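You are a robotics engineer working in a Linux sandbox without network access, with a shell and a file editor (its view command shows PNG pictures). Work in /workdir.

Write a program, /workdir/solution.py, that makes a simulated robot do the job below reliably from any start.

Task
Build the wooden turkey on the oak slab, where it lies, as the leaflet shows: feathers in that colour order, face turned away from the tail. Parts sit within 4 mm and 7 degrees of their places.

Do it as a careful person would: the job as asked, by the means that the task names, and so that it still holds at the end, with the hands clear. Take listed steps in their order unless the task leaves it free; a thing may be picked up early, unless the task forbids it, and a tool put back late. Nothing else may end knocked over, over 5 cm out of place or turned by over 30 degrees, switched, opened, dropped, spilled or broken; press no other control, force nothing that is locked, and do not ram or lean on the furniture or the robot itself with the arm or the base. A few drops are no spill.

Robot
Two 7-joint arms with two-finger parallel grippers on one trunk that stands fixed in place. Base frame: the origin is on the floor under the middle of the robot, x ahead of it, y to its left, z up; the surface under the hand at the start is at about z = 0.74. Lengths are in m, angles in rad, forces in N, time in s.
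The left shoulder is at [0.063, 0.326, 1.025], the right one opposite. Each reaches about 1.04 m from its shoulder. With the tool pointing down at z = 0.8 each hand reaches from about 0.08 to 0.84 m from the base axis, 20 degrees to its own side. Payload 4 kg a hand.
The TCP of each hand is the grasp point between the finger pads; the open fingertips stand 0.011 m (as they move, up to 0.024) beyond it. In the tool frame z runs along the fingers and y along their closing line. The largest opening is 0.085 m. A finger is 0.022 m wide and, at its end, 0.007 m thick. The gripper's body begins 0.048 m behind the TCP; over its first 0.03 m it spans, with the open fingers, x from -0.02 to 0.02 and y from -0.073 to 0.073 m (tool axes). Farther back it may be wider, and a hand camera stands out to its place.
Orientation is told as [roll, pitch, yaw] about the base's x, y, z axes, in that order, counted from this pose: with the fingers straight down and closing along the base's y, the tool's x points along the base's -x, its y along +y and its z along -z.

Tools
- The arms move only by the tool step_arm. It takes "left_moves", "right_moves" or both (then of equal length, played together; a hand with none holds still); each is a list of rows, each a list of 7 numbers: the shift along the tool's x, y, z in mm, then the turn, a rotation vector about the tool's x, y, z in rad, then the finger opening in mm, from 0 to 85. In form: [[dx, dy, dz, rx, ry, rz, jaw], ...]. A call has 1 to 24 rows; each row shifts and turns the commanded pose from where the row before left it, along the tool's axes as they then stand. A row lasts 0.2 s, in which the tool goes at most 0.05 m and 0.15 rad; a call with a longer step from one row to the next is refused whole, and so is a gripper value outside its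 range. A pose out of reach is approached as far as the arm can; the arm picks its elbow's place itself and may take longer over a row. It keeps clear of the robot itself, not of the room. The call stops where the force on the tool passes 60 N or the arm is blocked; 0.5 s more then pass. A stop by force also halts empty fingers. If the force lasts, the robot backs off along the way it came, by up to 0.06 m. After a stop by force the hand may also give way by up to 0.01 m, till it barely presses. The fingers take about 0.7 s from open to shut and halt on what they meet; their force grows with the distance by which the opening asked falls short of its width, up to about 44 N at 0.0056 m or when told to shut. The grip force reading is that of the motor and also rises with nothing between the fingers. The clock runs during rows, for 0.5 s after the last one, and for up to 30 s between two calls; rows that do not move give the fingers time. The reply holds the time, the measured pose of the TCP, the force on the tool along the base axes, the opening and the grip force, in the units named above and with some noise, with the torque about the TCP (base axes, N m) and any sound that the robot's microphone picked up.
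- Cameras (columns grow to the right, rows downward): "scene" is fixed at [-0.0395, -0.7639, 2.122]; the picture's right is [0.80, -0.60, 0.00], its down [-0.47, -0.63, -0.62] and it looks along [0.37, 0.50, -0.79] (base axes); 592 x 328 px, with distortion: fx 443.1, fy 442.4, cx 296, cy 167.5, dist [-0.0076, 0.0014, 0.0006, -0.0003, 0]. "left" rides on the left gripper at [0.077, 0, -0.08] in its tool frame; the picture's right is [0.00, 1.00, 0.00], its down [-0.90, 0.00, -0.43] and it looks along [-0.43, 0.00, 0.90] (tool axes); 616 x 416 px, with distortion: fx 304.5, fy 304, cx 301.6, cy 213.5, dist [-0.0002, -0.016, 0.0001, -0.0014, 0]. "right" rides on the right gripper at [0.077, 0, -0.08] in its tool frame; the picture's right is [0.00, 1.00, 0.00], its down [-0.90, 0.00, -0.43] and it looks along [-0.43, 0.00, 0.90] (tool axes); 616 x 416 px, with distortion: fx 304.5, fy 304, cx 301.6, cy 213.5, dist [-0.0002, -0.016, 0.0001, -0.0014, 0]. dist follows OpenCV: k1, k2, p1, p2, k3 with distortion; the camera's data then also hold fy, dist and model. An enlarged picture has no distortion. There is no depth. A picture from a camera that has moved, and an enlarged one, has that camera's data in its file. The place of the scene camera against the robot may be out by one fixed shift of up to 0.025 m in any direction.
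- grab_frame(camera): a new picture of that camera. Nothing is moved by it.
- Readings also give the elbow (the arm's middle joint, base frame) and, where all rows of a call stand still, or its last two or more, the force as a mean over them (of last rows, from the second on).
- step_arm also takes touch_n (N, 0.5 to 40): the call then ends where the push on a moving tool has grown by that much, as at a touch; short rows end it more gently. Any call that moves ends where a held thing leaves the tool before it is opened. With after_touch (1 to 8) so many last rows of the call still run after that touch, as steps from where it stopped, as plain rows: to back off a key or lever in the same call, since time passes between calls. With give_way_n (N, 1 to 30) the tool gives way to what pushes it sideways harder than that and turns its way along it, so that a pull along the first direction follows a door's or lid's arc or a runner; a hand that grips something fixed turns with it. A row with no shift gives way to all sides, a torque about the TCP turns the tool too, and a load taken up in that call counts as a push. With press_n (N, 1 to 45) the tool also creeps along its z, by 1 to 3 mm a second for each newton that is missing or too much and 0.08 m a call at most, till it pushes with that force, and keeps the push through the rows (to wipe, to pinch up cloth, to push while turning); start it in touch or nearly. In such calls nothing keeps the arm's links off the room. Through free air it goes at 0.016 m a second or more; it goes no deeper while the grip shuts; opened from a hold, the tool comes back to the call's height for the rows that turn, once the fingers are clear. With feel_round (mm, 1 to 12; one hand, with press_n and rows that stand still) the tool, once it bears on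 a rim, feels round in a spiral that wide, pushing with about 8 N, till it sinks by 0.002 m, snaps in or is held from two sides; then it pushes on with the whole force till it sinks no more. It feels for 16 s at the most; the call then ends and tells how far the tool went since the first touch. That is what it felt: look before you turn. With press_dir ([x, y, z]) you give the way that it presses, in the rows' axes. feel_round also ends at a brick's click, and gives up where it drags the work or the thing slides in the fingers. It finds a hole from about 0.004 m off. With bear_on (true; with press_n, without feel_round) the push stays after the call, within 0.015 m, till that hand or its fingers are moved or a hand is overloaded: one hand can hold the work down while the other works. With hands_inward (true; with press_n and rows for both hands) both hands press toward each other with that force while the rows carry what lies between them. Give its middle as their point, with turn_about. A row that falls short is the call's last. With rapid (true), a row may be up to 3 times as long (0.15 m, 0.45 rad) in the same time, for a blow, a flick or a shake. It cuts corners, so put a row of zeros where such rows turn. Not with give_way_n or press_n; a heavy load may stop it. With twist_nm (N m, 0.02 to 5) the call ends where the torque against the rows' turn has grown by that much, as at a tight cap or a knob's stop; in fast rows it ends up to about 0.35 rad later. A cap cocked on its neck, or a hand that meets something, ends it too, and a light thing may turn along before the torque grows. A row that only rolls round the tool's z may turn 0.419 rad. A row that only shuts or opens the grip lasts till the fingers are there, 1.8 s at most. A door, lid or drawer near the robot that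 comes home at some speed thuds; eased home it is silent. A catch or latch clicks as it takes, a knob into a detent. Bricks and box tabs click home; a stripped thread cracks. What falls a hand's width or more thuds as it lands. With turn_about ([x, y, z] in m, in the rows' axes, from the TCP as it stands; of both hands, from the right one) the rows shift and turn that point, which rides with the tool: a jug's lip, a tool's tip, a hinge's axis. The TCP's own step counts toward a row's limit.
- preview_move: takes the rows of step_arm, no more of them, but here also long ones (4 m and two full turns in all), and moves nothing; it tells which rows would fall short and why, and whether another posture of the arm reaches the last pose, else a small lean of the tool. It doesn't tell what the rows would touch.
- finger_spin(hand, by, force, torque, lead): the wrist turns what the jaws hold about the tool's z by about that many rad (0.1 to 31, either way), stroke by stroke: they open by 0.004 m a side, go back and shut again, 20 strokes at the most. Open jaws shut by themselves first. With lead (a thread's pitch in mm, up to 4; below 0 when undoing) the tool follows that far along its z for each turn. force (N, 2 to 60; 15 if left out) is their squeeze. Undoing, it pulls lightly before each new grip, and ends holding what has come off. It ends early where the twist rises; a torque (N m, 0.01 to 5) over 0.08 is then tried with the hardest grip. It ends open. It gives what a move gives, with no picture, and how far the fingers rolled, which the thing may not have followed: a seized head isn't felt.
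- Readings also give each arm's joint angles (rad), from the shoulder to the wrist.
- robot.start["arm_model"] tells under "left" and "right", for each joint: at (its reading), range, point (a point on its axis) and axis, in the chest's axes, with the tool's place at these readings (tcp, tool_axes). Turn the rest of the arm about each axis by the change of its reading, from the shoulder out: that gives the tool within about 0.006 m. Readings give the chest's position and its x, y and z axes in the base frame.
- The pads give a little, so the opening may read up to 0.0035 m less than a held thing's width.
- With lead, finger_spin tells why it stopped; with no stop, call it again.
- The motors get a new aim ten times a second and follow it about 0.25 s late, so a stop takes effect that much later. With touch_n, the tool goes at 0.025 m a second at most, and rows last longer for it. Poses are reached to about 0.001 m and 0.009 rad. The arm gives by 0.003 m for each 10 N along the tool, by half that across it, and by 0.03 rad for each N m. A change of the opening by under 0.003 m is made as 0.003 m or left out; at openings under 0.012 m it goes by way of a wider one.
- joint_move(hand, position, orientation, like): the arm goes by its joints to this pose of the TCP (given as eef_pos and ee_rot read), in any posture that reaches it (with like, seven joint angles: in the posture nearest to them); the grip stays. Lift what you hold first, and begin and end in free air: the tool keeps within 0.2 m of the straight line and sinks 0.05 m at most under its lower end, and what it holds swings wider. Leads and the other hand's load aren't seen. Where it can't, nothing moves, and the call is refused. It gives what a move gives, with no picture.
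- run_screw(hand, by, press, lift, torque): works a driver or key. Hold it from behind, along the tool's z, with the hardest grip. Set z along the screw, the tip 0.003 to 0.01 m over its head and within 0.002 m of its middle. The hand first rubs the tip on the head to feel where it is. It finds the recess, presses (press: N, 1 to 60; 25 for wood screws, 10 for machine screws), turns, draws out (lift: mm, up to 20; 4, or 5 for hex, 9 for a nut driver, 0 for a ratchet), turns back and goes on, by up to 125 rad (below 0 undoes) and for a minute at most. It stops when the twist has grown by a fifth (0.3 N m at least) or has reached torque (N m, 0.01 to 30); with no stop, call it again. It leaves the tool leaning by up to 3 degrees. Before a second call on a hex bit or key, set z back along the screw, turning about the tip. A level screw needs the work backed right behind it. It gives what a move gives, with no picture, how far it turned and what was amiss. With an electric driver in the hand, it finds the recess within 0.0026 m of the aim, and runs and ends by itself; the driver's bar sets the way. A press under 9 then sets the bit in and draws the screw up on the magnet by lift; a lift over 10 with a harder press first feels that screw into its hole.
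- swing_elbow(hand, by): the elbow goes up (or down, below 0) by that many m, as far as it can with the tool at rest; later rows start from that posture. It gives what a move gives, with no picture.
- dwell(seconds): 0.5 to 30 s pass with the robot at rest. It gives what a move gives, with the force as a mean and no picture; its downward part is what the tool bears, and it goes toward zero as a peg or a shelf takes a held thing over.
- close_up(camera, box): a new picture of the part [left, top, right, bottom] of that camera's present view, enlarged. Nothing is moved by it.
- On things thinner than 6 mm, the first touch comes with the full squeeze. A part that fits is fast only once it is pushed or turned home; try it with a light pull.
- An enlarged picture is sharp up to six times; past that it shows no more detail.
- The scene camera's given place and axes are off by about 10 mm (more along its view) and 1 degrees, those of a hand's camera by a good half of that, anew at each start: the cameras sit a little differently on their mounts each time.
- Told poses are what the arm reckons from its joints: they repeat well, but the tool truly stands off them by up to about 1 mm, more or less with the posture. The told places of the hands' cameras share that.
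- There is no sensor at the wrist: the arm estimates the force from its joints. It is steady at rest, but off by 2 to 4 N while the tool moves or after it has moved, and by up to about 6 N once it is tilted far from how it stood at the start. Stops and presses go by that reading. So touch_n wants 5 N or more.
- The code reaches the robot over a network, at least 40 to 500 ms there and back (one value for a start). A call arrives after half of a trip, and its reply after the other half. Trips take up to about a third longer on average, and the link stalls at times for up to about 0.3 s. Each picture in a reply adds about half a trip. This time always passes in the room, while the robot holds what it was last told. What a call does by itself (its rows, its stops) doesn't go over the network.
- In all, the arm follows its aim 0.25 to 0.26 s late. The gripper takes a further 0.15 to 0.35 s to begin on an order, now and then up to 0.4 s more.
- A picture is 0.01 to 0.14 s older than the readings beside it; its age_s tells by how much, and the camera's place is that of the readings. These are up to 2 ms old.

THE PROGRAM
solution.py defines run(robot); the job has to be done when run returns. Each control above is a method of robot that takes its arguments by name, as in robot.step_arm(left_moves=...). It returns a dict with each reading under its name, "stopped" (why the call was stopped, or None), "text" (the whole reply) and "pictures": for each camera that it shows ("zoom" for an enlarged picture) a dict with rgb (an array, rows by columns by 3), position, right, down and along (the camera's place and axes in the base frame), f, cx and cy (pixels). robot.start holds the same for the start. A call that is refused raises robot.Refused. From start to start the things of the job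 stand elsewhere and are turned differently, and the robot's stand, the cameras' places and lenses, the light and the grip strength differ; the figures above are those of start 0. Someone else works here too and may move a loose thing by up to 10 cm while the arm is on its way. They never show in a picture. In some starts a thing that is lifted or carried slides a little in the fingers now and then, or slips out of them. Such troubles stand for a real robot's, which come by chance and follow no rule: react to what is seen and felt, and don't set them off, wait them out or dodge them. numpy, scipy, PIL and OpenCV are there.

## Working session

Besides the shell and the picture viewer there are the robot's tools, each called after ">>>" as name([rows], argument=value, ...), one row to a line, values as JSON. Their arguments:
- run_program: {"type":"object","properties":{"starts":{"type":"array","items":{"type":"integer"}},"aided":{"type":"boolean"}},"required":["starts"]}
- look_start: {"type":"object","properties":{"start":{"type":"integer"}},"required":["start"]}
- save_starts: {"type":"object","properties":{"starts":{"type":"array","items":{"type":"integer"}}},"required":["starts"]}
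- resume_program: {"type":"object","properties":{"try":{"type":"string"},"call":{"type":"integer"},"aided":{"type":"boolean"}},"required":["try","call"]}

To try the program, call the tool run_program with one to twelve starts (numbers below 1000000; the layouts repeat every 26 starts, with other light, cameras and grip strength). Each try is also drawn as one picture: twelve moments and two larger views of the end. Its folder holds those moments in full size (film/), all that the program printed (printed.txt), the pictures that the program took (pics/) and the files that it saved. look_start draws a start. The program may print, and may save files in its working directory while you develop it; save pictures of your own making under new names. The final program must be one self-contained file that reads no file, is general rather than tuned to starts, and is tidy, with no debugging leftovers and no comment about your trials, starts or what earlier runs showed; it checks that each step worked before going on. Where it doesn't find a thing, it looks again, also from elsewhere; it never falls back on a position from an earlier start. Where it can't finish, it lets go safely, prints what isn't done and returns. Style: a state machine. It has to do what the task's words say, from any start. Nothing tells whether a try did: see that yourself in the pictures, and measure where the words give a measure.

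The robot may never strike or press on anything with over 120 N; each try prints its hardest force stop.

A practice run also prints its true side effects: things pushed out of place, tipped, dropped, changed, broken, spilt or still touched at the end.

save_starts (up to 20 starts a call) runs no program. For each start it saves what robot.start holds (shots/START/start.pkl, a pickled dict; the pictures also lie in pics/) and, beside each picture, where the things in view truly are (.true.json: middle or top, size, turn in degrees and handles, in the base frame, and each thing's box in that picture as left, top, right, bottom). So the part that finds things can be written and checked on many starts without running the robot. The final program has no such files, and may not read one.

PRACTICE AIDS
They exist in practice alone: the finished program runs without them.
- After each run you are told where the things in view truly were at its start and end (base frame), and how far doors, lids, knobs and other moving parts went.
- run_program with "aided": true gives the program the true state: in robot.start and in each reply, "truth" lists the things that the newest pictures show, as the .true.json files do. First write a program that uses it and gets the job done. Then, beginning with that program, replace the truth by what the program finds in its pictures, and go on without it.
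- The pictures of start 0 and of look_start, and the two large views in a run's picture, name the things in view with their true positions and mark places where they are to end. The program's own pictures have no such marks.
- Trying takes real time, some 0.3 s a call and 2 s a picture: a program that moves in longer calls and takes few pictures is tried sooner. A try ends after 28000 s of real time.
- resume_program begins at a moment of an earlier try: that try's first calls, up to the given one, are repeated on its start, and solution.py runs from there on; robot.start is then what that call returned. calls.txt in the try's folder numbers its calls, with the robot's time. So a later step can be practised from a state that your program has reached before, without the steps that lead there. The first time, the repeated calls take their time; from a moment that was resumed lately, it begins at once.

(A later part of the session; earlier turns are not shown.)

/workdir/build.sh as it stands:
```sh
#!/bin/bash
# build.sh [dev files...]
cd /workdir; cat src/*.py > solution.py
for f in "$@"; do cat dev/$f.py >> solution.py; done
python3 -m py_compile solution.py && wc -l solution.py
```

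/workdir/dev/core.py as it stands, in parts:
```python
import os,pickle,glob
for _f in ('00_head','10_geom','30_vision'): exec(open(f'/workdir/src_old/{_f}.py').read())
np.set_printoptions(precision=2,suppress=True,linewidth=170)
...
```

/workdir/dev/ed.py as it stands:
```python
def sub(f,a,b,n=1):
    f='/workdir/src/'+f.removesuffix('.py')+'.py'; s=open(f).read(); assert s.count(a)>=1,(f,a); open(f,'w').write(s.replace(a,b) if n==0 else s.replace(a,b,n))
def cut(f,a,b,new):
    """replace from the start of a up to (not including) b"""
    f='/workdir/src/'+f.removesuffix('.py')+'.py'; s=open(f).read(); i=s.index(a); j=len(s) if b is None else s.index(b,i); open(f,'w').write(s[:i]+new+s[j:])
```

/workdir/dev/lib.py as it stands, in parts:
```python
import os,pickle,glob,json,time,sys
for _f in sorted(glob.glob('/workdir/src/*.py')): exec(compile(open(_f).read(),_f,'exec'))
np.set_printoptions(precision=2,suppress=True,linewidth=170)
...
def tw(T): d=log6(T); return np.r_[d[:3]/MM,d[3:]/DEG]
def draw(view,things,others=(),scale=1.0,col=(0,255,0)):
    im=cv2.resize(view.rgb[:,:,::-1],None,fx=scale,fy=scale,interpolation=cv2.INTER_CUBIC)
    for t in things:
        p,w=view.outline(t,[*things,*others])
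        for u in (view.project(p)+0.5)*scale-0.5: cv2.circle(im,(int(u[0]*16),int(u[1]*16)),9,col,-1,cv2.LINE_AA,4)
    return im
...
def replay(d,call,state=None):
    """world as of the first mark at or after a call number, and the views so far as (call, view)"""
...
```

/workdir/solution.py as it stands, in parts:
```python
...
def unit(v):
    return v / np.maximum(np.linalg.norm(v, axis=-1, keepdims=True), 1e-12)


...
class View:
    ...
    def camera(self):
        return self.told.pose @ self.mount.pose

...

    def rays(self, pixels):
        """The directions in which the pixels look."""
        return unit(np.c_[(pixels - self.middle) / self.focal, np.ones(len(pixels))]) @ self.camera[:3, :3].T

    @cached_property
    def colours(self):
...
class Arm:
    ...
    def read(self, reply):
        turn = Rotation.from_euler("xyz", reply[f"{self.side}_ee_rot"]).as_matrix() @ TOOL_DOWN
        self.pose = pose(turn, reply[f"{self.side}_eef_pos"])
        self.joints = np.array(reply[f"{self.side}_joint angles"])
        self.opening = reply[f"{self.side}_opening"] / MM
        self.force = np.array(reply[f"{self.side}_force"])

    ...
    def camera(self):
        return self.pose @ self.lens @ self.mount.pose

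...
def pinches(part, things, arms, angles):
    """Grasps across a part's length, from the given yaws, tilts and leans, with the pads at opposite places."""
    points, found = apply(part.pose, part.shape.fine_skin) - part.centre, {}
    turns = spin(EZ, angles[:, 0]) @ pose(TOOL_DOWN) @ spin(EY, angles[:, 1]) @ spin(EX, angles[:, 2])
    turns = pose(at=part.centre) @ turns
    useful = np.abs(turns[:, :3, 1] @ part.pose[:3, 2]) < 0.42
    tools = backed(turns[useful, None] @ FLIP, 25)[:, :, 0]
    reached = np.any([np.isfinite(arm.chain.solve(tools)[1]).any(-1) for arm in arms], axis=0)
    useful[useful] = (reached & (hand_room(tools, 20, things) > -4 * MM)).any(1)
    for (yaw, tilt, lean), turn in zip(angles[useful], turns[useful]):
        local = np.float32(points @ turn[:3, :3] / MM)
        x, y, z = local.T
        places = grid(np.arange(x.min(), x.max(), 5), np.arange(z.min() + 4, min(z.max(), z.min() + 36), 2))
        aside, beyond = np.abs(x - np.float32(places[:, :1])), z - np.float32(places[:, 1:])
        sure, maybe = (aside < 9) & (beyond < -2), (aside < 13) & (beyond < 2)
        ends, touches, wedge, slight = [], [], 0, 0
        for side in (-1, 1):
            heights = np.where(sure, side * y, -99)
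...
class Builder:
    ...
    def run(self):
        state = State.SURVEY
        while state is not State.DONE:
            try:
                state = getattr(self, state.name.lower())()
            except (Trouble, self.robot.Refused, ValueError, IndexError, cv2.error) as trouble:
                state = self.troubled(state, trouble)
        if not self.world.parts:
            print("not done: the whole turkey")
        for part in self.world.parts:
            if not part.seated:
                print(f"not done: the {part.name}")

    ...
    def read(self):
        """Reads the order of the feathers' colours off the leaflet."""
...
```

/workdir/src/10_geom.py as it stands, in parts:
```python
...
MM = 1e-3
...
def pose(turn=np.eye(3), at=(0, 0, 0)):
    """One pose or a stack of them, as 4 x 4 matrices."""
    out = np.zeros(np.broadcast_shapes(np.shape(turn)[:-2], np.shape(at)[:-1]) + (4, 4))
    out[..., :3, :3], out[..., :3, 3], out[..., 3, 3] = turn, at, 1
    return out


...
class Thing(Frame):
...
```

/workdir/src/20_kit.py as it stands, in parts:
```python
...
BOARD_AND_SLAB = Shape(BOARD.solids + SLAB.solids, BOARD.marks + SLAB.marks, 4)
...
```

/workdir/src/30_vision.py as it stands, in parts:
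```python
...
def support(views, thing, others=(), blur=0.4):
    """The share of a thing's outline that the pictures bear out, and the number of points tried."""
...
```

```bash
cd /workdir/dev; python3 - <<'E'
from ed import *
sub('30_vision','''    def rays(self, pixels):
        """The directions in which the pixels look."""
        return unit(np.c_[(pixels - self.middle) / self.focal, np.ones(len(pixels))]) @ self.camera[:3, :3].T

''','')
sub('50_world',"for (yaw, tilt, lean), turn in zip","for (yaw, tilt, _), turn in zip")
sub('80_machine',"except (Trouble, self.robot.Refused, ValueError, IndexError, cv2.error) as trouble:","except Exception as trouble:")
import glob
fs=sorted(glob.glob('/workdir/src/*.py'))
for f in fs:
    s=open(f).read().rstrip('\n')+'\n'
    if f!=fs[-1]: s+='\n' if f==fs[0] else '\n\n'
    open(f,'w').write(s)
E
cd ..; ./build.sh; cp solution.py plain_022.py; ./build.sh log trace
```

```text
2342 solution.py
2421 solution.py
```

>>> run_program(starts=[104,105,106,107,108,109,110,111,112,113,114,115])

```text
start 104: the program ran to its end; ended at 1071 s after 565 calls; force stops 0; side effects: none; picture: runs/022_start104/film.png
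truly, at the start (base frame, m): tail holder middle [0.75, -0.235, 0.807], turned -90.0 degrees; red feather middle [0.533, 0.315, 0.804], turned -90.0 degrees; orange feather middle [0.653, 0.195, 0.804], turned -90.0 degrees; yellow feather middle [0.533, 0.255, 0.804], turned -90.0 degrees; green feather middle [0.653, 0.315, 0.804], turned -90.0 degrees; yellow feather middle [0.653, 0.375, 0.804], turned -90.0 degrees; orange feather middle [0.533, 0.195, 0.804], turned -90.0 degrees; red feather middle [0.653, 0.255, 0.804], turned -90.0 degrees; turkey body middle [0.576, -0.275, 0.777], turned -173.0 degrees; turkey wing middle [0.645, -0.21, 0.789], turned -90.0 degrees; turkey wing middle [0.645, -0.275, 0.789], turned -90.0 degrees; turkey head middle [0.653, -0.142, 0.758], turned 87.0 degrees; turkey hat middle [0.766, 0.073, 0.762], turned 152.0 degrees; wooden pumpkin middle [0.73, -0.085, 0.768], turned 104.0 degrees; oak slab middle [0.59, 0.025, 0.771], turned -90.0 degrees; turkey board middle [0.635, 0.025, 0.753], turned -90.0 degrees
truly, at the end (base frame, m): tail holder middle [0.63, 0.025, 0.821], turned -90.0 degrees; red feather middle [0.63, -0.06, 0.866], turned 90.0 degrees; orange feather middle [0.63, 0.088, 0.892], turned -90.0 degrees; yellow feather middle [0.63, -0.01, 0.91], turned -90.0 degrees; green feather middle [0.63, 0.025, 0.916], turned -90.0 degrees; yellow feather middle [0.63, 0.06, 0.91], turned -90.0 degrees; orange feather middle [0.63, -0.039, 0.892], turned -90.0 degrees; red feather middle [0.63, 0.109, 0.866], turned -90.0 degrees; turkey body middle [0.568, 0.025, 0.811], turned -90.0 degrees; turkey wing middle [0.568, 0.083, 0.842], turned -90.0 degrees; turkey wing middle [0.568, -0.034, 0.842], turned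 -90.0 degrees; turkey head middle [0.562, 0.024, 0.882], turned -91.0 degrees; turkey hat middle [0.569, 0.024, 0.927], turned 103.0 degrees; wooden pumpkin middle [0.562, -0.049, 0.8], turned 90.0 degrees
seated 14 sim 1071 calls 565 wall 2421 cpu 368

start 105: the program ran to its end; ended at 1397 s after 590 calls; force stops 0; side effects: none; picture: runs/022_start105/film.png
truly, at the start (base frame, m): tail holder middle [0.75, -0.335, 0.807], turned -90.0 degrees; red feather middle [0.533, 0.215, 0.804], turned -90.0 degrees; orange feather middle [0.653, 0.095, 0.804], turned -90.0 degrees; yellow feather middle [0.533, 0.155, 0.804], turned -90.0 degrees; green feather middle [0.653, 0.215, 0.804], turned -90.0 degrees; yellow feather middle [0.653, 0.275, 0.804], turned -90.0 degrees; orange feather middle [0.533, 0.095, 0.804], turned -90.0 degrees; red feather middle [0.653, 0.155, 0.804], turned -90.0 degrees; turkey body middle [0.649, -0.506, 0.788], turned -7.0 degrees; turkey wing middle [0.645, -0.31, 0.789], turned -90.0 degrees; turkey wing middle [0.645, -0.375, 0.789], turned -90.0 degrees; turkey head middle [0.572, -0.344, 0.759], turned 92.0 degrees; turkey hat middle [0.736, -0.042, 0.762], turned -105.0 degrees; wooden pumpkin middle [0.732, -0.158, 0.768], turned 17.0 degrees; oak slab middle [0.59, -0.075, 0.771], turned -90.0 degrees; turkey board middle [0.635, -0.075, 0.753], turned -90.0 degrees
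truly, at the end (base frame, m): tail holder middle [0.63, -0.075, 0.821], turned -90.0 degrees; red feather middle [0.63, -0.16, 0.866], turned -90.0 degrees; orange feather middle [0.631, -0.012, 0.892], turned -90.0 degrees; yellow feather middle [0.63, -0.11, 0.91], turned -90.0 degrees; green feather middle [0.63, -0.075, 0.916], turned -90.0 degrees; yellow feather middle [0.631, -0.041, 0.91], turned -90.0 degrees; orange feather middle [0.63, -0.139, 0.892], turned -90.0 degrees; red feather middle [0.631, 0.009, 0.866], turned -90.0 degrees; turkey body middle [0.568, -0.075, 0.811], turned 90.0 degrees; turkey wing middle [0.568, -0.017, 0.842], turned -90.0 degrees; turkey wing middle [0.568, -0.134, 0.842], turned -90.0 degrees; turkey head middle [0.572, -0.344, 0.759], turned 92.0 degrees; turkey hat middle [0.736, -0.042, 0.762], turned -105.0 degrees; wooden pumpkin middle [0.562, -0.149, 0.8], turned 17.0 degrees; oak slab middle [0.59, -0.075, 0.771], turned -90.0 degrees; turkey board middle [0.635, -0.075, 0.753], turned -90.0 degrees
carry: the body slipped out of the right hand
  refused joint_move it found no way there; nothing moved
pick: the arms cannot get out of each other's way
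check_board: the arms cannot get out of each other's way
check_board: the arms cannot get out of each other's way
check_board: the arms cannot get out of each other's way
check_board: the arms cannot get out of each other's way
check_board: the arms cannot get out of each other's way
check_board: the arms cannot get out of each other's way
check_board: the arms cannot get out of each other's way
check_board: the arms cannot get out of each other's way
seated 12 sim 1397 calls 590 wall 3032 cpu 692

start 106: the program ran to its end; ended at 1187 s after 589 calls; force stops 0; side effects: none; picture: runs/022_start106/film.png
truly, at the start (base frame, m): tail holder middle [0.8, -0.135, 0.807], turned -90.0 degrees; red feather middle [0.583, 0.415, 0.804], turned -90.0 degrees; orange feather middle [0.703, 0.295, 0.804], turned -90.0 degrees; yellow feather middle [0.583, 0.355, 0.804], turned -90.0 degrees; green feather middle [0.703, 0.415, 0.804], turned -90.0 degrees; yellow feather middle [0.703, 0.475, 0.804], turned -90.0 degrees; orange feather middle [0.583, 0.295, 0.804], turned -90.0 degrees; red feather middle [0.703, 0.355, 0.804], turned -90.0 degrees; turkey body middle [0.655, -0.095, 0.796], turned 85.0 degrees; turkey wing middle [0.695, -0.11, 0.789], turned -90.0 degrees; turkey wing middle [0.695, -0.175, 0.789], turned -90.0 degrees; turkey head middle [0.73, -0.096, 0.759], turned 6.0 degrees; turkey hat middle [0.778, 0.212, 0.762], turned -112.0 degrees; wooden pumpkin middle [0.801, 0.108, 0.768], turned 57.0 degrees; oak slab middle [0.64, 0.125, 0.771], turned -90.0 degrees; turkey board middle [0.685, 0.125, 0.753], turned -90.0 degrees
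truly, at the end (base frame, m): tail holder middle [0.681, 0.125, 0.821], turned -90.0 degrees; red feather middle [0.679, 0.04, 0.866], turned 90.0 degrees; orange feather middle [0.681, 0.188, 0.892], turned -90.0 degrees; yellow feather middle [0.681, 0.09, 0.91], turned -90.0 degrees; green feather middle [0.681, 0.125, 0.916], turned -90.0 degrees; yellow feather middle [0.681, 0.16, 0.91], turned -90.0 degrees; orange feather middle [0.68, 0.061, 0.892], turned -90.0 degrees; red feather middle [0.681, 0.209, 0.866], turned -90.0 degrees; turkey body middle [0.619, 0.125, 0.811], turned 90.0 degrees; turkey wing middle [0.618, 0.183, 0.842], turned -90.0 degrees; turkey wing middle [0.619, 0.066, 0.842], turned -90.0 degrees; turkey head middle [0.611, 0.124, 0.882], turned -90.0 degrees; turkey hat middle [0.616, 0.124, 0.927], turned -97.0 degrees; wooden pumpkin middle [0.613, 0.051, 0.8], turned -174.0 degrees
  refused joint_move it found no way there; nothing moved
seated 14 sim 1187 calls 589 wall 2534 cpu 361

start 107: the program ran to its end; ended at 1360 s after 629 calls; force stops 0; side effects: none; picture: runs/022_start107/film.png
truly, at the start (base frame, m): tail holder middle [0.75, -0.285, 0.807], turned -90.0 degrees; red feather middle [0.533, 0.265, 0.804], turned -90.0 degrees; orange feather middle [0.653, 0.145, 0.804], turned -90.0 degrees; yellow feather middle [0.533, 0.205, 0.804], turned -90.0 degrees; green feather middle [0.653, 0.265, 0.804], turned -90.0 degrees; yellow feather middle [0.653, 0.325, 0.804], turned -90.0 degrees; orange feather middle [0.533, 0.145, 0.804], turned -90.0 degrees; red feather middle [0.653, 0.205, 0.804], turned -90.0 degrees; turkey body middle [0.694, -0.23, 0.796], turned -85.0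 degrees; turkey wing middle [0.645, -0.26, 0.789], turned -90.0 degrees; turkey wing middle [0.645, -0.325, 0.789], turned -90.0 degrees; turkey head middle [0.587, -0.278, 0.758], turned -26.0 degrees; turkey hat middle [0.776, -0.006, 0.762], turned 73.0 degrees; wooden pumpkin middle [0.768, -0.075, 0.768], turned -17.0 degrees; oak slab middle [0.59, -0.025, 0.771], turned -90.0 degrees; turkey board middle [0.635, -0.025, 0.753], turned -90.0 degrees
truly, at the end (base frame, m): tail holder middle [0.63, -0.025, 0.821], turned -90.0 degrees; red feather middle [0.629, -0.11, 0.866], turned -90.0 degrees; orange feather middle [0.63, 0.038, 0.892], turned -90.0 degrees; yellow feather middle [0.629, -0.06, 0.91], turned -90.0 degrees; green feather middle [0.63, -0.025, 0.916], turned -90.0 degrees; yellow feather middle [0.63, 0.009, 0.91], turned -90.0 degrees; orange feather middle [0.629, -0.089, 0.892], turned -90.0 degrees; red feather middle [0.63, 0.059, 0.866], turned -90.0 degrees; turkey body middle [0.568, -0.025, 0.811], turned 90.0 degrees; turkey wing middle [0.568, 0.033, 0.842], turned -90.0 degrees; turkey wing middle [0.568, -0.084, 0.842], turned -90.0 degrees; turkey head middle [0.561, -0.025, 0.882], turned -90.0 degrees; turkey hat middle [0.568, -0.025, 0.927], turned 117.0 degrees; wooden pumpkin middle [0.562, -0.099, 0.8], turned -22.0 degrees
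pick: the head slipped out of the right hand
pick: the head slipped out of the right hand
pick: no free way for the left arm
seated 14 sim 1360 calls 629 wall 2851 cpu 434

start 108: the program ran to its end; ended at 1494 s after 387 calls; force stops 0; side effects: none; picture: runs/022_start108/film.png
truly, at the start (base frame, m): tail holder middle [0.75, -0.135, 0.807], turned -90.0 degrees; red feather middle [0.533, 0.415, 0.804], turned -90.0 degrees; orange feather middle [0.653, 0.295, 0.804], turned -90.0 degrees; yellow feather middle [0.533, 0.355, 0.804], turned -90.0 degrees; green feather middle [0.653, 0.415, 0.804], turned -90.0 degrees; yellow feather middle [0.653, 0.475, 0.804], turned -90.0 degrees; orange feather middle [0.533, 0.295, 0.804], turned -90.0 degrees; red feather middle [0.653, 0.355, 0.804], turned -90.0 degrees; turkey body middle [0.582, -0.099, 0.796], turned 51.0 degrees; turkey wing middle [0.645, -0.11, 0.789], turned -90.0 degrees; turkey wing middle [0.645, -0.175, 0.789], turned -90.0 degrees; turkey head middle [0.795, -0.048, 0.757], turned -98.0 degrees; turkey hat middle [0.741, 0.231, 0.762], turned -61.0 degrees; wooden pumpkin middle [0.728, 0.117, 0.768], turned 129.0 degrees; oak slab middle [0.59, 0.125, 0.771], turned -90.0 degrees; turkey board middle [0.635, 0.125, 0.753], turned -90.0 degrees
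truly, at the end (base frame, m): tail holder middle [0.452, -0.035, 0.797], turned 136.0 degrees; red feather middle [0.533, 0.415, 0.804], turned -90.0 degrees; orange feather middle [0.653, 0.295, 0.804], turned -90.0 degrees; yellow feather middle [0.533, 0.355, 0.804], turned -90.0 degrees; green feather middle [0.653, 0.415, 0.804], turned -90.0 degrees; yellow feather middle [0.653, 0.475, 0.804], turned -90.0 degrees; orange feather middle [0.533, 0.295, 0.804], turned -90.0 degrees; red feather middle [0.653, 0.355, 0.804], turned -90.0 degrees; turkey body middle [0.582, -0.099, 0.796], turned 51.0 degrees; turkey wing middle [0.645, -0.11, 0.789], turned -90.0 degrees; turkey wing middle [0.645, -0.175, 0.789], turned -90.0 degrees; turkey head middle [0.795, -0.048, 0.757], turned -98.0 degrees; turkey hat middle [0.741, 0.231, 0.762], turned -61.0 degrees; wooden pumpkin middle [0.728, 0.117, 0.768], turned 129.0 degrees; oak slab middle [0.59, 0.125, 0.771], turned -90.0 degrees; turkey board middle [0.635, 0.125, 0.753], turned -90.0 degrees
locate: not found: pumpkin
hand_over: the tail is not clearly seen in the hand
aim: the tail and its place are not clearly seen
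aim: the tail and its place are not clearly seen
aim: the tail and its place are not clearly seen
aim: the tail and its place are not clearly seen
pick: the tail is not where it was
pick: the tail is not where it was
pick: the tail is not where it was
pick: the tail is not where it was
seated 0 sim 1493 calls 387 wall 2975 cpu 709

start 109: the program ran to its end; ended at 1196 s after 591 calls; force stops 0; side effects: none; picture: runs/022_start109/film.png
truly, at the start (base frame, m): tail holder middle [0.75, -0.235, 0.807], turned -90.0 degrees; red feather middle [0.533, 0.315, 0.804], turned -90.0 degrees; orange feather middle [0.653, 0.195, 0.804], turned -90.0 degrees; yellow feather middle [0.533, 0.255, 0.804], turned -90.0 degrees; green feather middle [0.653, 0.315, 0.804], turned -90.0 degrees; yellow feather middle [0.653, 0.375, 0.804], turned -90.0 degrees; orange feather middle [0.533, 0.195, 0.804], turned -90.0 degrees; red feather middle [0.653, 0.255, 0.804], turned -90.0 degrees; turkey body middle [0.363, -0.134, 0.788], turned -97.0 degrees; turkey wing middle [0.645, -0.21, 0.789], turned -90.0 degrees; turkey wing middle [0.645, -0.275, 0.789], turned -90.0 degrees; turkey head middle [0.689, -0.183, 0.762], turned 108.0 degrees; turkey hat middle [0.737, 0.131, 0.762], turned 81.0 degrees; wooden pumpkin middle [0.737, -0.024, 0.768], turned 29.0 degrees; oak slab middle [0.59, 0.025, 0.771], turned -90.0 degrees; turkey board middle [0.635, 0.025, 0.753], turned -90.0 degrees
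truly, at the end (base frame, m): tail holder middle [0.63, 0.025, 0.821], turned -90.0 degrees; red feather middle [0.63, -0.06, 0.866], turned 90.0 degrees; orange feather middle [0.63, 0.088, 0.892], turned -90.0 degrees; yellow feather middle [0.63, -0.01, 0.91], turned -90.0 degrees; green feather middle [0.63, 0.025, 0.916], turned -90.0 degrees; yellow feather middle [0.63, 0.059, 0.91], turned -90.0 degrees; orange feather middle [0.63, -0.039, 0.892], turned -90.0 degrees; red feather middle [0.63, 0.109, 0.866], turned -90.0 degrees; turkey body middle [0.568, 0.025, 0.811], turned -90.0 degrees; turkey wing middle [0.567, 0.084, 0.842], turned -90.0 degrees; turkey wing middle [0.567, -0.033, 0.842], turned -90.0 degrees; turkey head middle [0.56, 0.025, 0.882], turned -90.0 degrees; turkey hat middle [0.565, 0.025, 0.927], turned 75.0 degrees; wooden pumpkin middle [0.563, -0.049, 0.8], turned 9.0 degrees
seated 14 sim 1196 calls 591 wall 2389 cpu 336

start 110: the program ran to its end; ended at 1343 s after 643 calls; force stops 0; side effects: none; picture: runs/022_start110/film.png
truly, at the start (base frame, m): tail holder middle [0.8, -0.135, 0.807], turned -90.0 degrees; red feather middle [0.583, 0.415, 0.804], turned -90.0 degrees; orange feather middle [0.703, 0.295, 0.804], turned -90.0 degrees; yellow feather middle [0.583, 0.355, 0.804], turned -90.0 degrees; green feather middle [0.703, 0.415, 0.804], turned -90.0 degrees; yellow feather middle [0.703, 0.475, 0.804], turned -90.0 degrees; orange feather middle [0.583, 0.295, 0.804], turned -90.0 degrees; red feather middle [0.703, 0.355, 0.804], turned -90.0 degrees; turkey body middle [0.452, -0.042, 0.758], turned 106.0 degrees; turkey wing middle [0.695, -0.11, 0.789], turned -90.0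 degrees; turkey wing middle [0.695, -0.175, 0.789], turned -90.0 degrees; turkey head middle [0.649, -0.162, 0.758], turned 163.0 degrees; turkey hat middle [0.763, 0.151, 0.762], turned -169.0 degrees; wooden pumpkin middle [0.769, 0.043, 0.768], turned -13.0 degrees; oak slab middle [0.64, 0.125, 0.771], turned -90.0 degrees; turkey board middle [0.685, 0.125, 0.753], turned -90.0 degrees
truly, at the end (base frame, m): tail holder middle [0.681, 0.125, 0.821], turned -90.0 degrees; red feather middle [0.681, 0.04, 0.866], turned -90.0 degrees; orange feather middle [0.682, 0.188, 0.892], turned -90.0 degrees; yellow feather middle [0.679, 0.09, 0.91], turned -90.0 degrees; green feather middle [0.68, 0.125, 0.916], turned -90.0 degrees; yellow feather middle [0.679, 0.159, 0.91], turned -90.0 degrees; orange feather middle [0.68, 0.061, 0.892], turned -90.0 degrees; red feather middle [0.681, 0.209, 0.866], turned -90.0 degrees; turkey body middle [0.618, 0.125, 0.811], turned 89.0 degrees; turkey wing middle [0.619, 0.184, 0.842], turned -91.0 degrees; turkey wing middle [0.618, 0.066, 0.842], turned -91.0 degrees; turkey head middle [0.612, 0.125, 0.882], turned -91.0 degrees; turkey hat middle [0.618, 0.125, 0.927], turned -139.0 degrees; wooden pumpkin middle [0.612, 0.051, 0.8], turned -18.0 degrees
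  refused joint_move it found no way there; nothing moved
  refused joint_move it found no way there; nothing moved
  refused joint_move it found no way there; nothing moved
  refused joint_move it found no way there; nothing moved
carry: the right arm refused a move: it found no way there; nothing moved
  refused joint_move it found no way there; nothing moved
  refused joint_move it found no way there; nothing moved
  refused joint_move it found no way there; nothing moved
carry: the right arm refused a move: it found no way there; nothing moved
  refused joint_move it found no way there; nothing moved
  refused joint_move it found no way there; nothing moved
pick: the right arm stopped: out of reach
pick: the head slipped out of the right hand
seated 14 sim 1343 calls 643 wall 2677 cpu 389

start 111: the program ran to its end; ended at 1104 s after 562 calls; force stops 0; side effects: none; picture: runs/022_start111/film.png
truly, at the start (base frame, m): tail holder middle [0.75, -0.285, 0.807], turned -90.0 degrees; red feather middle [0.533, 0.265, 0.804], turned -90.0 degrees; orange feather middle [0.653, 0.145, 0.804], turned -90.0 degrees; yellow feather middle [0.533, 0.205, 0.804], turned -90.0 degrees; green feather middle [0.653, 0.265, 0.804], turned -90.0 degrees; yellow feather middle [0.653, 0.325, 0.804], turned -90.0 degrees; orange feather middle [0.533, 0.145, 0.804], turned -90.0 degrees; red feather middle [0.653, 0.205, 0.804], turned -90.0 degrees; turkey body middle [0.569, -0.323, 0.778], turned 7.0 degrees; turkey wing middle [0.645, -0.26, 0.789], turned -90.0 degrees; turkey wing middle [0.645, -0.325, 0.789], turned -90.0 degrees; turkey head middle [0.605, -0.464, 0.75], turned 92.0 degrees; turkey hat middle [0.755, 0.052, 0.762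], turned 89.0 degrees; wooden pumpkin middle [0.74, -0.085, 0.768], turned -90.0 degrees; oak slab middle [0.59, -0.025, 0.771], turned -90.0 degrees; turkey board middle [0.635, -0.025, 0.753], turned -90.0 degrees
truly, at the end (base frame, m): tail holder middle [0.63, -0.025, 0.821], turned -90.0 degrees; red feather middle [0.63, -0.109, 0.866], turned -90.0 degrees; orange feather middle [0.63, 0.038, 0.892], turned -90.0 degrees; yellow feather middle [0.63, -0.06, 0.91], turned -90.0 degrees; green feather middle [0.63, -0.025, 0.916], turned -90.0 degrees; yellow feather middle [0.631, 0.01, 0.91], turned -90.0 degrees; orange feather middle [0.63, -0.088, 0.892], turned -90.0 degrees; red feather middle [0.63, 0.059, 0.866], turned -90.0 degrees; turkey body middle [0.568, -0.025, 0.811], turned 90.0 degrees; turkey wing middle [0.569, 0.033, 0.842], turned -90.0 degrees; turkey wing middle [0.569, -0.084, 0.842], turned -90.0 degrees; turkey head middle [0.562, -0.026, 0.882], turned -90.0 degrees; turkey hat middle [0.568, -0.026, 0.927], turned 88.0 degrees; wooden pumpkin middle [0.563, -0.099, 0.8], turned -99.0 degrees
seated 14 sim 1104 calls 562 wall 2239 cpu 314

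start 112: the program ran to its end; ended at 1494 s after 751 calls; force stops 0; side effects: none; picture: runs/022_start112/film.png
truly, at the start (base frame, m): tail holder middle [0.75, -0.285, 0.807], turned -90.0 degrees; red feather middle [0.533, 0.265, 0.804], turned -90.0 degrees; orange feather middle [0.653, 0.145, 0.804], turned -90.0 degrees; yellow feather middle [0.533, 0.205, 0.804], turned -90.0 degrees; green feather middle [0.653, 0.265, 0.804], turned -90.0 degrees; yellow feather middle [0.653, 0.325, 0.804], turned -90.0 degrees; orange feather middle [0.533, 0.145, 0.804], turned -90.0 degrees; red feather middle [0.653, 0.205, 0.804], turned -90.0 degrees; turkey body middle [0.553, -0.421, 0.788], turned 32.0 degrees; turkey wing middle [0.645, -0.26, 0.789], turned -90.0 degrees; turkey wing middle [0.645, -0.325, 0.789], turned -90.0 degrees; turkey head middle [0.635, -0.199, 0.758], turned 25.0 degrees; turkey hat middle [0.714, 0.001, 0.762], turned 175.0 degrees; wooden pumpkin middle [0.748, -0.065, 0.768], turned 10.0 degrees; oak slab middle [0.59, -0.025, 0.771], turned -90.0 degrees; turkey board middle [0.635, -0.025, 0.753], turned -90.0 degrees
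truly, at the end (base frame, m): tail holder middle [0.631, -0.026, 0.821], turned -90.0 degrees; red feather middle [0.63, -0.11, 0.866], turned -90.0 degrees; orange feather middle [0.631, 0.037, 0.892], turned -90.0 degrees; yellow feather middle [0.629, -0.061, 0.91], turned -90.0 degrees; green feather middle [0.631, -0.026, 0.916], turned -90.0 degrees; yellow feather middle [0.63, 0.009, 0.91], turned -90.0 degrees; orange feather middle [0.63, -0.09, 0.892], turned -90.0 degrees; red feather middle [0.631, 0.058, 0.866], turned -90.0 degrees; turkey body middle [0.569, -0.026, 0.811], turned 90.0 degrees; turkey wing middle [0.569, 0.033, 0.842], turned -90.0 degrees; turkey wing middle [0.569, -0.085, 0.842], turned -90.0 degrees; turkey head middle [0.562, -0.026, 0.882], turned -90.0 degrees; turkey hat middle [0.569, -0.026, 0.927], turned -140.0 degrees; wooden pumpkin middle [0.563, -0.1, 0.8], turned 22.0 degrees
carry: the head slipped out of the left hand
aim: the hat and its place are not clearly seen
seated 14 sim 1494 calls 751 wall 3128 cpu 571

start 113: the program ran to its end; ended at 1170 s after 562 calls; force stops 0; side effects: none; picture: runs/022_start113/film.png
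truly, at the start (base frame, m): tail holder middle [0.75, -0.235, 0.807], turned -90.0 degrees; red feather middle [0.533, 0.315, 0.804], turned -90.0 degrees; orange feather middle [0.653, 0.195, 0.804], turned -90.0 degrees; yellow feather middle [0.533, 0.255, 0.804], turned -90.0 degrees; green feather middle [0.653, 0.315, 0.804], turned -90.0 degrees; yellow feather middle [0.653, 0.375, 0.804], turned -90.0 degrees; orange feather middle [0.533, 0.195, 0.804], turned -90.0 degrees; red feather middle [0.653, 0.255, 0.804], turned -90.0 degrees; turkey body middle [0.352, -0.171, 0.788], turned 106.0 degrees; turkey wing middle [0.645, -0.21, 0.789], turned -90.0 degrees; turkey wing middle [0.645, -0.275, 0.789], turned -90.0 degrees; turkey head middle [0.698, -0.366, 0.757], turned -177.0 degrees; turkey hat middle [0.773, 0.028, 0.762], turned -8.0 degrees; wooden pumpkin middle [0.715, 0.015, 0.768], turned -174.0 degrees; oak slab middle [0.59, 0.025, 0.771], turned -90.0 degrees; turkey board middle [0.635, 0.025, 0.753], turned -90.0 degrees
truly, at the end (base frame, m): tail holder middle [0.63, 0.025, 0.821], turned -90.0 degrees; red feather middle [0.631, -0.06, 0.866], turned 90.0 degrees; orange feather middle [0.63, 0.088, 0.892], turned -90.0 degrees; yellow feather middle [0.63, -0.01, 0.91], turned -90.0 degrees; green feather middle [0.63, 0.025, 0.916], turned -90.0 degrees; yellow feather middle [0.63, 0.059, 0.91], turned -90.0 degrees; orange feather middle [0.63, -0.039, 0.892], turned -90.0 degrees; red feather middle [0.63, 0.109, 0.866], turned -90.0 degrees; turkey body middle [0.568, 0.025, 0.811], turned -90.0 degrees; turkey wing middle [0.568, 0.083, 0.842], turned -90.0 degrees; turkey wing middle [0.568, -0.034, 0.842], turned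 -90.0 degrees; turkey head middle [0.562, 0.025, 0.882], turned -90.0 degrees; turkey hat middle [0.569, 0.025, 0.927], turned -26.0 degrees; wooden pumpkin middle [0.562, -0.049, 0.8], turned 162.0 degrees
  refused joint_move it found no way there; nothing moved
seated 14 sim 1170 calls 562 wall 2756 cpu 431

start 114: the program ran to its end; ended at 1340 s after 619 calls; force stops 0; side effects: none; picture: runs/022_start114/film.png
truly, at the start (base frame, m): tail holder middle [0.75, -0.235, 0.807], turned -90.0 degrees; red feather middle [0.533, 0.315, 0.804], turned -90.0 degrees; orange feather middle [0.653, 0.195, 0.804], turned -90.0 degrees; yellow feather middle [0.533, 0.255, 0.804], turned -90.0 degrees; green feather middle [0.653, 0.315, 0.804], turned -90.0 degrees; yellow feather middle [0.653, 0.375, 0.804], turned -90.0 degrees; orange feather middle [0.533, 0.195, 0.804], turned -90.0 degrees; red feather middle [0.653, 0.255, 0.804], turned -90.0 degrees; turkey body middle [0.364, -0.12, 0.788], turned -156.0 degrees; turkey wing middle [0.645, -0.21, 0.789], turned -90.0 degrees; turkey wing middle [0.645, -0.275, 0.789], turned -90.0 degrees; turkey head middle [0.835, -0.302, 0.75], turned -5.0 degrees; turkey hat middle [0.748, 0.029, 0.762], turned 24.0 degrees; wooden pumpkin middle [0.735, -0.063, 0.768], turned 56.0 degrees; oak slab middle [0.59, 0.025, 0.771], turned -90.0 degrees; turkey board middle [0.635, 0.025, 0.753], turned -90.0 degrees
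truly, at the end (base frame, m): tail holder middle [0.63, 0.025, 0.821], turned -90.0 degrees; red feather middle [0.629, -0.059, 0.866], turned 90.0 degrees; orange feather middle [0.631, 0.088, 0.892], turned -90.0 degrees; yellow feather middle [0.628, -0.01, 0.91], turned -90.0 degrees; green feather middle [0.63, 0.025, 0.916], turned -91.0 degrees; yellow feather middle [0.63, 0.06, 0.91], turned -90.0 degrees; orange feather middle [0.63, -0.038, 0.892], turned -90.0 degrees; red feather middle [0.631, 0.109, 0.866], turned -90.0 degrees; turkey body middle [0.568, 0.025, 0.811], turned 90.0 degrees; turkey wing middle [0.568, 0.083, 0.842], turned -90.0 degrees; turkey wing middle [0.568, -0.034, 0.842], turned -90.0 degrees; turkey head middle [0.561, 0.025, 0.882], turned -90.0 degrees; turkey hat middle [0.568, 0.024, 0.927], turned 49.0 degrees; wooden pumpkin middle [0.562, -0.049, 0.8], turned 40.0 degrees
hand_over: the body slipped out of the right hand
seated 14 sim 1340 calls 619 wall 2686 cpu 396

start 115: the program ran to its end; ended at 1206 s after 556 calls; force stops 0; side effects: none; picture: runs/022_start115/film.png
truly, at the start (base frame, m): tail holder middle [0.75, -0.235, 0.807], turned -90.0 degrees; red feather middle [0.533, 0.315, 0.804], turned -90.0 degrees; orange feather middle [0.653, 0.195, 0.804], turned -90.0 degrees; yellow feather middle [0.533, 0.255, 0.804], turned -90.0 degrees; green feather middle [0.653, 0.315, 0.804], turned -90.0 degrees; yellow feather middle [0.653, 0.375, 0.804], turned -90.0 degrees; orange feather middle [0.533, 0.195, 0.804], turned -90.0 degrees; red feather middle [0.653, 0.255, 0.804], turned -90.0 degrees; turkey body middle [0.616, -0.151, 0.796], turned -179.0 degrees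; turkey wing middle [0.645, -0.21, 0.789], turned -90.0 degrees; turkey wing middle [0.645, -0.275, 0.789], turned -90.0 degrees; turkey head middle [0.631, -0.378, 0.75], turned 93.0 degrees; turkey hat middle [0.733, 0.129, 0.762], turned -141.0 degrees; wooden pumpkin middle [0.776, 0.003, 0.768], turned 92.0 degrees; oak slab middle [0.59, 0.025, 0.771], turned -90.0 degrees; turkey board middle [0.635, 0.025, 0.753], turned -90.0 degrees
truly, at the end (base frame, m): tail holder middle [0.63, 0.025, 0.821], turned -90.0 degrees; red feather middle [0.629, -0.06, 0.866], turned 90.0 degrees; orange feather middle [0.63, 0.088, 0.892], turned -90.0 degrees; yellow feather middle [0.63, -0.01, 0.91], turned -90.0 degrees; green feather middle [0.63, 0.025, 0.916], turned -90.0 degrees; yellow feather middle [0.63, 0.059, 0.91], turned -90.0 degrees; orange feather middle [0.63, -0.039, 0.892], turned -90.0 degrees; red feather middle [0.63, 0.109, 0.866], turned -90.0 degrees; turkey body middle [0.568, 0.025, 0.811], turned 90.0 degrees; turkey wing middle [0.569, 0.083, 0.842], turned -90.0 degrees; turkey wing middle [0.568, -0.034, 0.842], turned -90.0 degrees; turkey head middle [0.562, 0.024, 0.882], turned -90.0 degrees; turkey hat middle [0.569, 0.024, 0.927], turned -154.0 degrees; wooden pumpkin middle [0.562, -0.049, 0.8], turned 104.0 degrees
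seated 14 sim 1206 calls 556 wall 2484 cpu 329
```

```bash
cd /workdir; head -120 runs/022_start108/trace.txt | cut -c1-220
```

```text
[0|0s] SURVEY None
   park right
[16|34s] READ None
[20|46s] SORT None
[22|50s] CHOOSE None
[22|50s] LOCATE None
     identify 0.59
     identify 0.71
   examine hat [741.69 206.8  775.16] True [0.02 0.01 1.  ]
   park left
     identify 0.69
     identify 0.76
   examine body [ 579.83 -104.94  795.34] True [ 0.03 -0.01  1.  ]
   park right
     identify 0.52
   examine pumpkin [726.78 100.35 781.41] False [0. 0. 1.]
   park left
     identify 0.3
   examine head [ 740.74 -177.31  804.21] False [0. 0. 1.]
   park right
   park left
     identify 0.74
     identify 0.81
   examine head [808.1  -42.93 771.07] True [ 0.02 -0.97  0.22]
   park right
     identify 0.43
   examine pumpkin [736.69 196.8  781.41] False [0. 0. 1.]
     identify 0.36
   examine pumpkin [687.13 297.62 781.41] False [0. 0. 1.]
   park left
     identify 0.4
   examine pumpkin [634.27 353.81 764.06] False [0. 0. 1.]
     identify 0.37
   examine pumpkin [633.42 283.35 767.41] False [0. 0. 1.]
     identify 0.44
   examine pumpkin [630.12 426.78 764.06] False [0. 0. 1.]
     identify 0.5
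   examine pumpkin [211.41  40.44 770.8 ] False [0. 0. 1.]
     identify 0.0
   examine pumpkin [ 553.74 -171.38  767.54] False [0. 0. 1.]
     identify 0.32
   examine pumpkin [ 754.7  -187.66  764.8 ] False [0. 0. 1.]
  TROUBLE LOCATE not found: pumpkin
[109|381s] RECOVER None
[109|381s] CHECK_BOARD None
   park right
[112|391s] CHOOSE None
[112|391s] LOCATE None
   park left
   park right
     identify 0.65
     identify 0.0
   examine pumpkin [717.36  97.95 782.26] False [0. 0. 1.]
     identify 0.78
   examine pumpkin [738.52 125.86 768.26] True [-0. -0.  1.]
[131|442s] CHOOSE None
[131|442s] PICK tail
   park left
   take right w20 c0.3 at[  0.   -26.46 102.53] z[ 0.    0.5  -0.87] dir [ 0.01  0.5  -0.87] corr [ 3.17 -5.98  8.9  -0.24 -0.01  0.16] open 44
     opening 20.0 F [-9.4 -0.9  3.6] err [ 0.   -4.6  -0.25  1.58 -0.31  0.45]
[140|468s] DECIDE tail
   hold [0.6042291595699356] 0.64 moved(tool axes) [ 13.97  -7.54 -17.96   1.02  26.99   0.49]
[141|468s] HAND_OVER tail
   hold [0.5303796014206338] 0.57 moved(tool axes) [-1.34  4.42 -4.1   5.38 -1.71  2.02]
   take left w20 c1.8 at[ 0.   13.7   5.58] z[ 0.   -0.26  0.97] dir [ 0.16 -0.98  0.08] corr [ 2.29 -1.81  3.24 -4.83 -1.74 -3.15] open 40
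     opening 20.8 F [-0.8  4.4 -1. ] err [-0.24  0.51 -0.35  0.96 -0.01  1.15]
[152|497s] DECIDE tail
   hold [0.6218330047382182] 0.66 moved(tool axes) [ 2.26 -1.57 -6.82 -2.66 15.79  1.18]
[153|497s] HAND_OVER tail
   hold [0.47313068365440175] 0.36 moved(tool axes) [ 0.    3.88  0.08  5.29  0.   -0.32]
  TROUBLE HAND_OVER the tail is not clearly seen in the hand
[158|509s] RECOVER tail
[158|509s] DECIDE tail
   hold [0.5789865936937044] 0.61 moved(tool axes) [-0.08  0.32 -5.65  0.06  9.44 -2.96]
[159|509s] HAND_OVER tail
   hold [0.5931728944904336] 0.63 moved(tool axes) [ 2.71  2.23 15.69  1.51 31.36  2.66]
[163|523s] DECIDE tail
   hold [0.7196133870900802] 0.74 moved(tool axes) [-4.63 -5.21  2.87 -0.99 -6.88  0.73]
[164|523s] HAND_OVER tail
   hold [0.6194468591527799] 0.65 moved(tool axes) [ 3.76  1.73 -4.49 -1.44 -1.58 -0.94]
   take right w20 c0.2 at[  0.    13.7  107.82] z[ 0.   -0.26 -0.97] dir [-0.15  0.97 -0.17] corr [-1.82  3.37  2.85  1.15 -1.57  1.23] open 40
     opening 20.0 F [-4.   0.1  1.7] err [-0.41  0.56 -0.39 -0.37 -0.19 -0.29]
[174|546s] DECIDE tail
   hold [0.5967888341805183] 0.63 moved(tool axes) [-0.87  1.03  2.09  0.04 -1.9   0.06]
[175|546s] CARRY tail
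   place right dir [-0.02  0.23 -0.97] watch [ 0.78 -0.54 -0.32]
[178|562s] AIM tail
   hold [0.4411789611493665, 0.27833532470436234] 0.24 moved(tool axes) [ 0. -0.  0.  0.  0.  0.]
   joint[180] [0.44 0.28] tip [-2.61 -6.37 33.58] rot [-0.16  0.2   0.24] part [0. 0. 0. 0. 0. 0.] host [1.58 7.1  4.52]
  TROUBLE AIM the tail and its place are not clearly seen
[180|562s] RECOVER tail
[180|562s] DECIDE tail
   hold [0.5466229346021435] 0.57 moved(tool axes) [-2.17 -0.43  1.   -0.73  1.21  0.19]
[181|562s] CARRY tail
   place right dir [-0.01  0.25 -0.97] watch [ 0.8  -0.52 -0.3 ]
[182|570s] AIM tail
   hold [0.476352442733451, 0.261543895299689] 0.27 moved(tool axes) [ 0. -0.  0.  0.  0.  0.]
   joint[184] [0.48 0.26] tip [ 3.6  -6.69 33.62] rot [-0.14 -0.08 -0.31] part [0. 0. 0. 0. 0. 0.] host [-2.47  5.99  4.65]
  TROUBLE AIM the tail and its place are not clearly seen
[184|570s] RECOVER tail
[184|570s] DECIDE tail
   hold [0.6271253509939738] 0.66 moved(tool axes) [  8.53  -1.87 -18.56  -1.78  35.1   -1.64]
[185|570s] CARRY tail
   place right dir [ 0.03  0.76 -0.65] watch [ 0.78 -0.53 -0.32]
[187|584s] AIM tail
   hold [0.3581763486897139, 0.29689305709950164] 0.19 moved(tool axes) [ 0. -0.  0.  0.  0.  0.]
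   joint[189] [0.36 0.3 ] tip [ 0.24  1.54 34.32] rot [0.11 0.21 0.11] part [0. 0. 0. 0. 0. 0.] host [ 0.41 -1.72  3.44]
  TROUBLE AIM the tail and its place are not clearly seen
[189|584s] RECOVER tail
[189|584s] DECIDE tail
   hold [0.5706907704330851] 0.6 moved(tool axes) [-1.51 -0.79  1.41  2.95 -0.03 -2.96]
[190|584s] CARRY tail
   place right dir [-0.02  0.76 -0.65] watch [ 0.56 -0.76 -0.32]
[192|596s] AIM tail
   hold [0.39480847892068366, 0.21882642278016667] 0.23 moved(tool axes) [ 0.02  0.5   0.01 -1.6   0.    3.56]
   joint[194] [0.39 0.22] tip [-8.06  3.95 36.53] rot [-0.1   3.49 -1.26] part [-7.36  0.06  0.21 -0.    3.74 -1.09] host [ 0.46 -4.08  1.29]
  TROUBLE AIM the tail and its place are not clearly seen
[194|596s] RECOVER tail
[194|596s] PUT_DOWN tail
   park left
```

```bash
cd /workdir; tail -60 runs/022_start105/trace.txt | cut -c1-220; cat dev/lib.py; cat dev/see.py; cat dev/c.py
```

```text
[580|1089s] CHOOSE wing
[580|1089s] PICK head
   park right
   park left
   park right
  TROUBLE PICK the arms cannot get out of each other's way
[581|1118s] RECOVER head
[581|1118s] CHECK_BOARD head
   park right
   park left
   park right
  TROUBLE CHECK_BOARD the arms cannot get out of each other's way
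[582|1149s] RECOVER head
[582|1149s] CHECK_BOARD head
   park right
   park left
   park right
  TROUBLE CHECK_BOARD the arms cannot get out of each other's way
[583|1180s] RECOVER head
[583|1180s] CHECK_BOARD head
   park right
   park left
   park right
  TROUBLE CHECK_BOARD the arms cannot get out of each other's way
[584|1211s] RECOVER head
[584|1211s] CHECK_BOARD head
   park right
   park left
   park right
  TROUBLE CHECK_BOARD the arms cannot get out of each other's way
[585|1242s] RECOVER head
[585|1242s] CHECK_BOARD head
   park right
   park left
   park right
  TROUBLE CHECK_BOARD the arms cannot get out of each other's way
[586|1273s] RECOVER head
[586|1273s] CHECK_BOARD head
   park right
   park left
   park right
  TROUBLE CHECK_BOARD the arms cannot get out of each other's way
[587|1304s] RECOVER head
[587|1304s] CHECK_BOARD head
   park right
   park left
   park right
  TROUBLE CHECK_BOARD the arms cannot get out of each other's way
[588|1335s] RECOVER head
[588|1335s] CHECK_BOARD head
   park right
   park left
   park right
  TROUBLE CHECK_BOARD the arms cannot get out of each other's way
[589|1366s] RECOVER head
[589|1366s] CHECK_BOARD head
   park right
   park left
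   park right
  TROUBLE CHECK_BOARD the arms cannot get out of each other's way
import os,pickle,glob,json,time,sys
for _f in sorted(glob.glob('/workdir/src/*.py')): exec(compile(open(_f).read(),_f,'exec'))
np.set_printoptions(precision=2,suppress=True,linewidth=170)
sys.path.insert(0,'/workdir/dev')
from rect import tile
def load(f): return pickle.load(open(f,'rb'))
def tw(T): d=log6(T); return np.r_[d[:3]/MM,d[3:]/DEG]
def draw(view,things,others=(),scale=1.0,col=(0,255,0)):
    im=cv2.resize(view.rgb[:,:,::-1],None,fx=scale,fy=scale,interpolation=cv2.INTER_CUBIC)
    for t in things:
        p,w=view.outline(t,[*things,*others])
        for u in (view.project(p)+0.5)*scale-0.5: cv2.circle(im,(int(u[0]*16),int(u[1]*16)),9,col,-1,cv2.LINE_AA,4)
    return im
def start_of(s): return load(f'/workdir/shots/{s}/start.pkl')
def truth_of(s):
    T={}
    for c in ['scene','left','right']:
        for t in json.load(open(f'/workdir/shots/{s}/pics/000_{c}.true.json'))['things']: T[(t['name'],tuple(t['centre']))]=t
    return list(T.values())
def read_log(d):
    out=[]; f=open(f'/workdir/runs/{d}/log.pkl','rb')
    while True:
        try: n,kw,r=pickle.load(f)
        except EOFError: break
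        for p in (r.get('pictures') or {}).values(): p['rgb']=cv2.imdecode(p['rgb'],1)
        out.append((n,kw,r))
    return out
def data_views(d):
    """world after calibration, and the views by mark"""
    L=read_log(d); w=World(L[0][2]); rig=Rig(None,w); V={'calib':[rig.view(a,a.picture) for a in w.arms]}; key='calib'; truth={}
    for n,kw,r in L:
        for t in r.get('truth') or []: truth[t['name']]=t
        if n=='mark':
            if kw[0]=='calib':
                w.board,w.slab,w.leaflet=Thing(BOARD,kw[1]),Thing(SLAB,kw[1]),Thing(LEAFLET,kw[1]@LEAFLET_PLACE)
                for a,m in zip(w.arms,kw[2]): a.mount.put(m)
            key=kw[0]
        elif n in('step_arm','joint_move') and 'refused' not in r:
            rig.note(r,w.left if 'left_moves' in kw or kw.get('hand')=='left' else w.right,None)
        elif n in('grab_frame','close_up'):
            a=w.left if kw['camera']=='left' else w.right; V.setdefault(key,[]).append(rig.view(a,list(r['pictures'].values())[0]))
    return w,V,truth
def marks(d):
    out=[]; f=open(f'/workdir/runs/{d}/log.pkl','rb')
    while True:
        try: n,kw,r=pickle.load(f)
        except EOFError: break
        if n=='mark': out.append((kw,r))
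    return out
def restore(w,S):
    if S['board'] is None: return
    w.board,w.slab,w.leaflet=Thing(BOARD,S['board']),Thing(SLAB,S['slab']),Thing(LEAFLET,S['leaflet'])
    if S['parts']:
        w.parts=parts_in_order(w.slab,[p[1] for p in S['parts'][1:8]])
        for p,(n,c,X,k,s) in zip(w.parts,S['parts']): p.put(X); p.known=k; p.seated=s
    for a,(m,blue,load,hold,g,jaw,aim) in zip(w.arms,S['arms']):
        a.mount.put(m); a.blue=blue; a.load=None if load is None else w.parts[load]; a.hold=hold; a.grasp=g and Grasp(*g); a.jaw=jaw; a.aim=aim
def replay(d,call,state=None):
    """world as of the first mark at or after a call number, and the views so far as (call, view)"""
    f=open(f'/workdir/runs/{d}/log.pkl','rb'); k=0; V=[]; rows=[]
    while True:
        try: n,kw,r=pickle.load(f)
        except EOFError: break
        if n=='start': w=World(dict(r,pictures={c:dict(p,rgb=cv2.imdecode(p['rgb'],1)) for c,p in r['pictures'].items()})); rig=Rig(None,w); continue
        if n=='mark':
            S=r
            if k>=call and state in(None,kw[0]): break
            continue
        k+=1
        if 'refused' in r: continue
        if n in('grab_frame','close_up'):
            if k>call-40:
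                a=w.left if kw['camera']=='left' else w.right; p=list(r['pictures'].values())[0]; p['rgb']=cv2.imdecode(p['rgb'],1); v=rig.view(a,p); v.arm=a; V.append((k,v))
        else: rig.note(r,w.left if 'left_moves' in kw or kw.get('hand')=='left' else w.right,None)
    restore(w,S)
    for k,v in V: v.blue=v.arm.blue
    return w,dict(V),S
"""see.py run:call[,call] ... : draws the views of these calls with the world as of the next mark"""
from lib import *
ims=[]
for arg in sys.argv[1:]:
    d,cs=arg.split(':')
    for c in map(int,cs.split(',')):
        w,V,S=replay(d,c); v=V[c]; p=w.parts[S['part']] if S['part'] is not None else None
        for k,m in marks(d):
            if k[0]=='joint' and np.allclose(m['parts'][S['part']][2],p.pose) and np.allclose(m['slab'],S['slab']):
                for T in k[2]:
                    if gap(T,v.told.pose)[0]<0.01: v.told.pose=T
        if p is not None: p.known=True
        im=draw(v,w.seen(),scale=1.0); cv2.putText(im,f'{d} {c} {v.arm.side}',(5,15),0,0.5,(255,255,255)); ims.append(cv2.resize(im,(616,416)))
        if p is not None: print(d,c,support([v],p,w.seen(),0.6),v.tint(apply(p.pose,p.shape.core),w.seen(p)),p.colour)
while len(ims)%3 and len(ims)>3: ims.append(ims[0]*0)
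cv2.imwrite('/workdir/v/a.png',np.vstack([np.hstack(ims[i:i+3]) for i in range(0,len(ims),3)]))
from lib import *
d,a,b=sys.argv[1],int(sys.argv[2]),int(sys.argv[3]); L=[x for x in read_log(d) if x[0]!='mark']
for k in range(a,b+1):
    n,kw,r=L[k]
    if n in('close_up','grab_frame') or 'refused' in r: print(k,n,r.get('refused','')); continue
    s='left' if 'left_moves' in kw or kw.get('hand')=='left' else 'right'
    print(k,n,s,len(kw.get(s+'_moves') or []),np.array(r[s+'_eef_pos'])*1000,'F',r[s+'_force'],'open',round(r[s+'_opening']*1000,1),'grip',r[s+'_grip_force'],r['stopped'],[l for l in r['text'].split('\n') if 'sound' in l or 'heard' in l])
```

```bash
cd /workdir/dev; cat > calib.py <<'E'
"""calib.py RUN: the survey's pictures with the fitted board"""
from lib import *
d=sys.argv[1]
w,V,S=replay(d,1,'READ')
print('board',w.board.pose[:3,3]/MM,tw(w.board.pose)[3:]); 
for a in w.arms: print(a.side,tw(a.mount.pose),a.blue)
ims=[]
both=Thing(BOARD_AND_SLAB,w.board.pose)
for c,v in V.items():
    if v.rgb.shape[0]!=416: continue
    print(c,v.arm.side,support([v],both,blur=0.8))
    im=draw(v,[both]); cv2.putText(im,f'{c} {v.arm.side}',(5,15),0,0.5,(255,255,255)); ims.append(im)
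while len(ims)%3: ims.append(ims[0]*0)
cv2.imwrite('/workdir/v/a.png',np.vstack([np.hstack(ims[i:i+3]) for i in range(0,len(ims),3)]))
E
../py calib.py 022_start108
```

```text
board [605.86 123.85 747.41] [ 0.01  0.12 -0.23]
left [ -3.44 -16.48   0.76  -0.3   -0.14   0.41] [-0.1  -0.15  4.57]
right [ 6.73 -4.11  7.24 -0.81 -1.52  0.53] [-0.12 -0.16  4.44]
1 left (0.18819895647567914, 1259)
2 right (0.3521888901407983, 289)
5 right (0.1962927153558648, 665)
8 right (0.21824798340887155, 883)
9 right (0.22143894275236847, 883)
12 left (0.5254160591773693, 1028)
14 left (0.6992480496285849, 858)
16 left (0.6901115412607396, 858)
```

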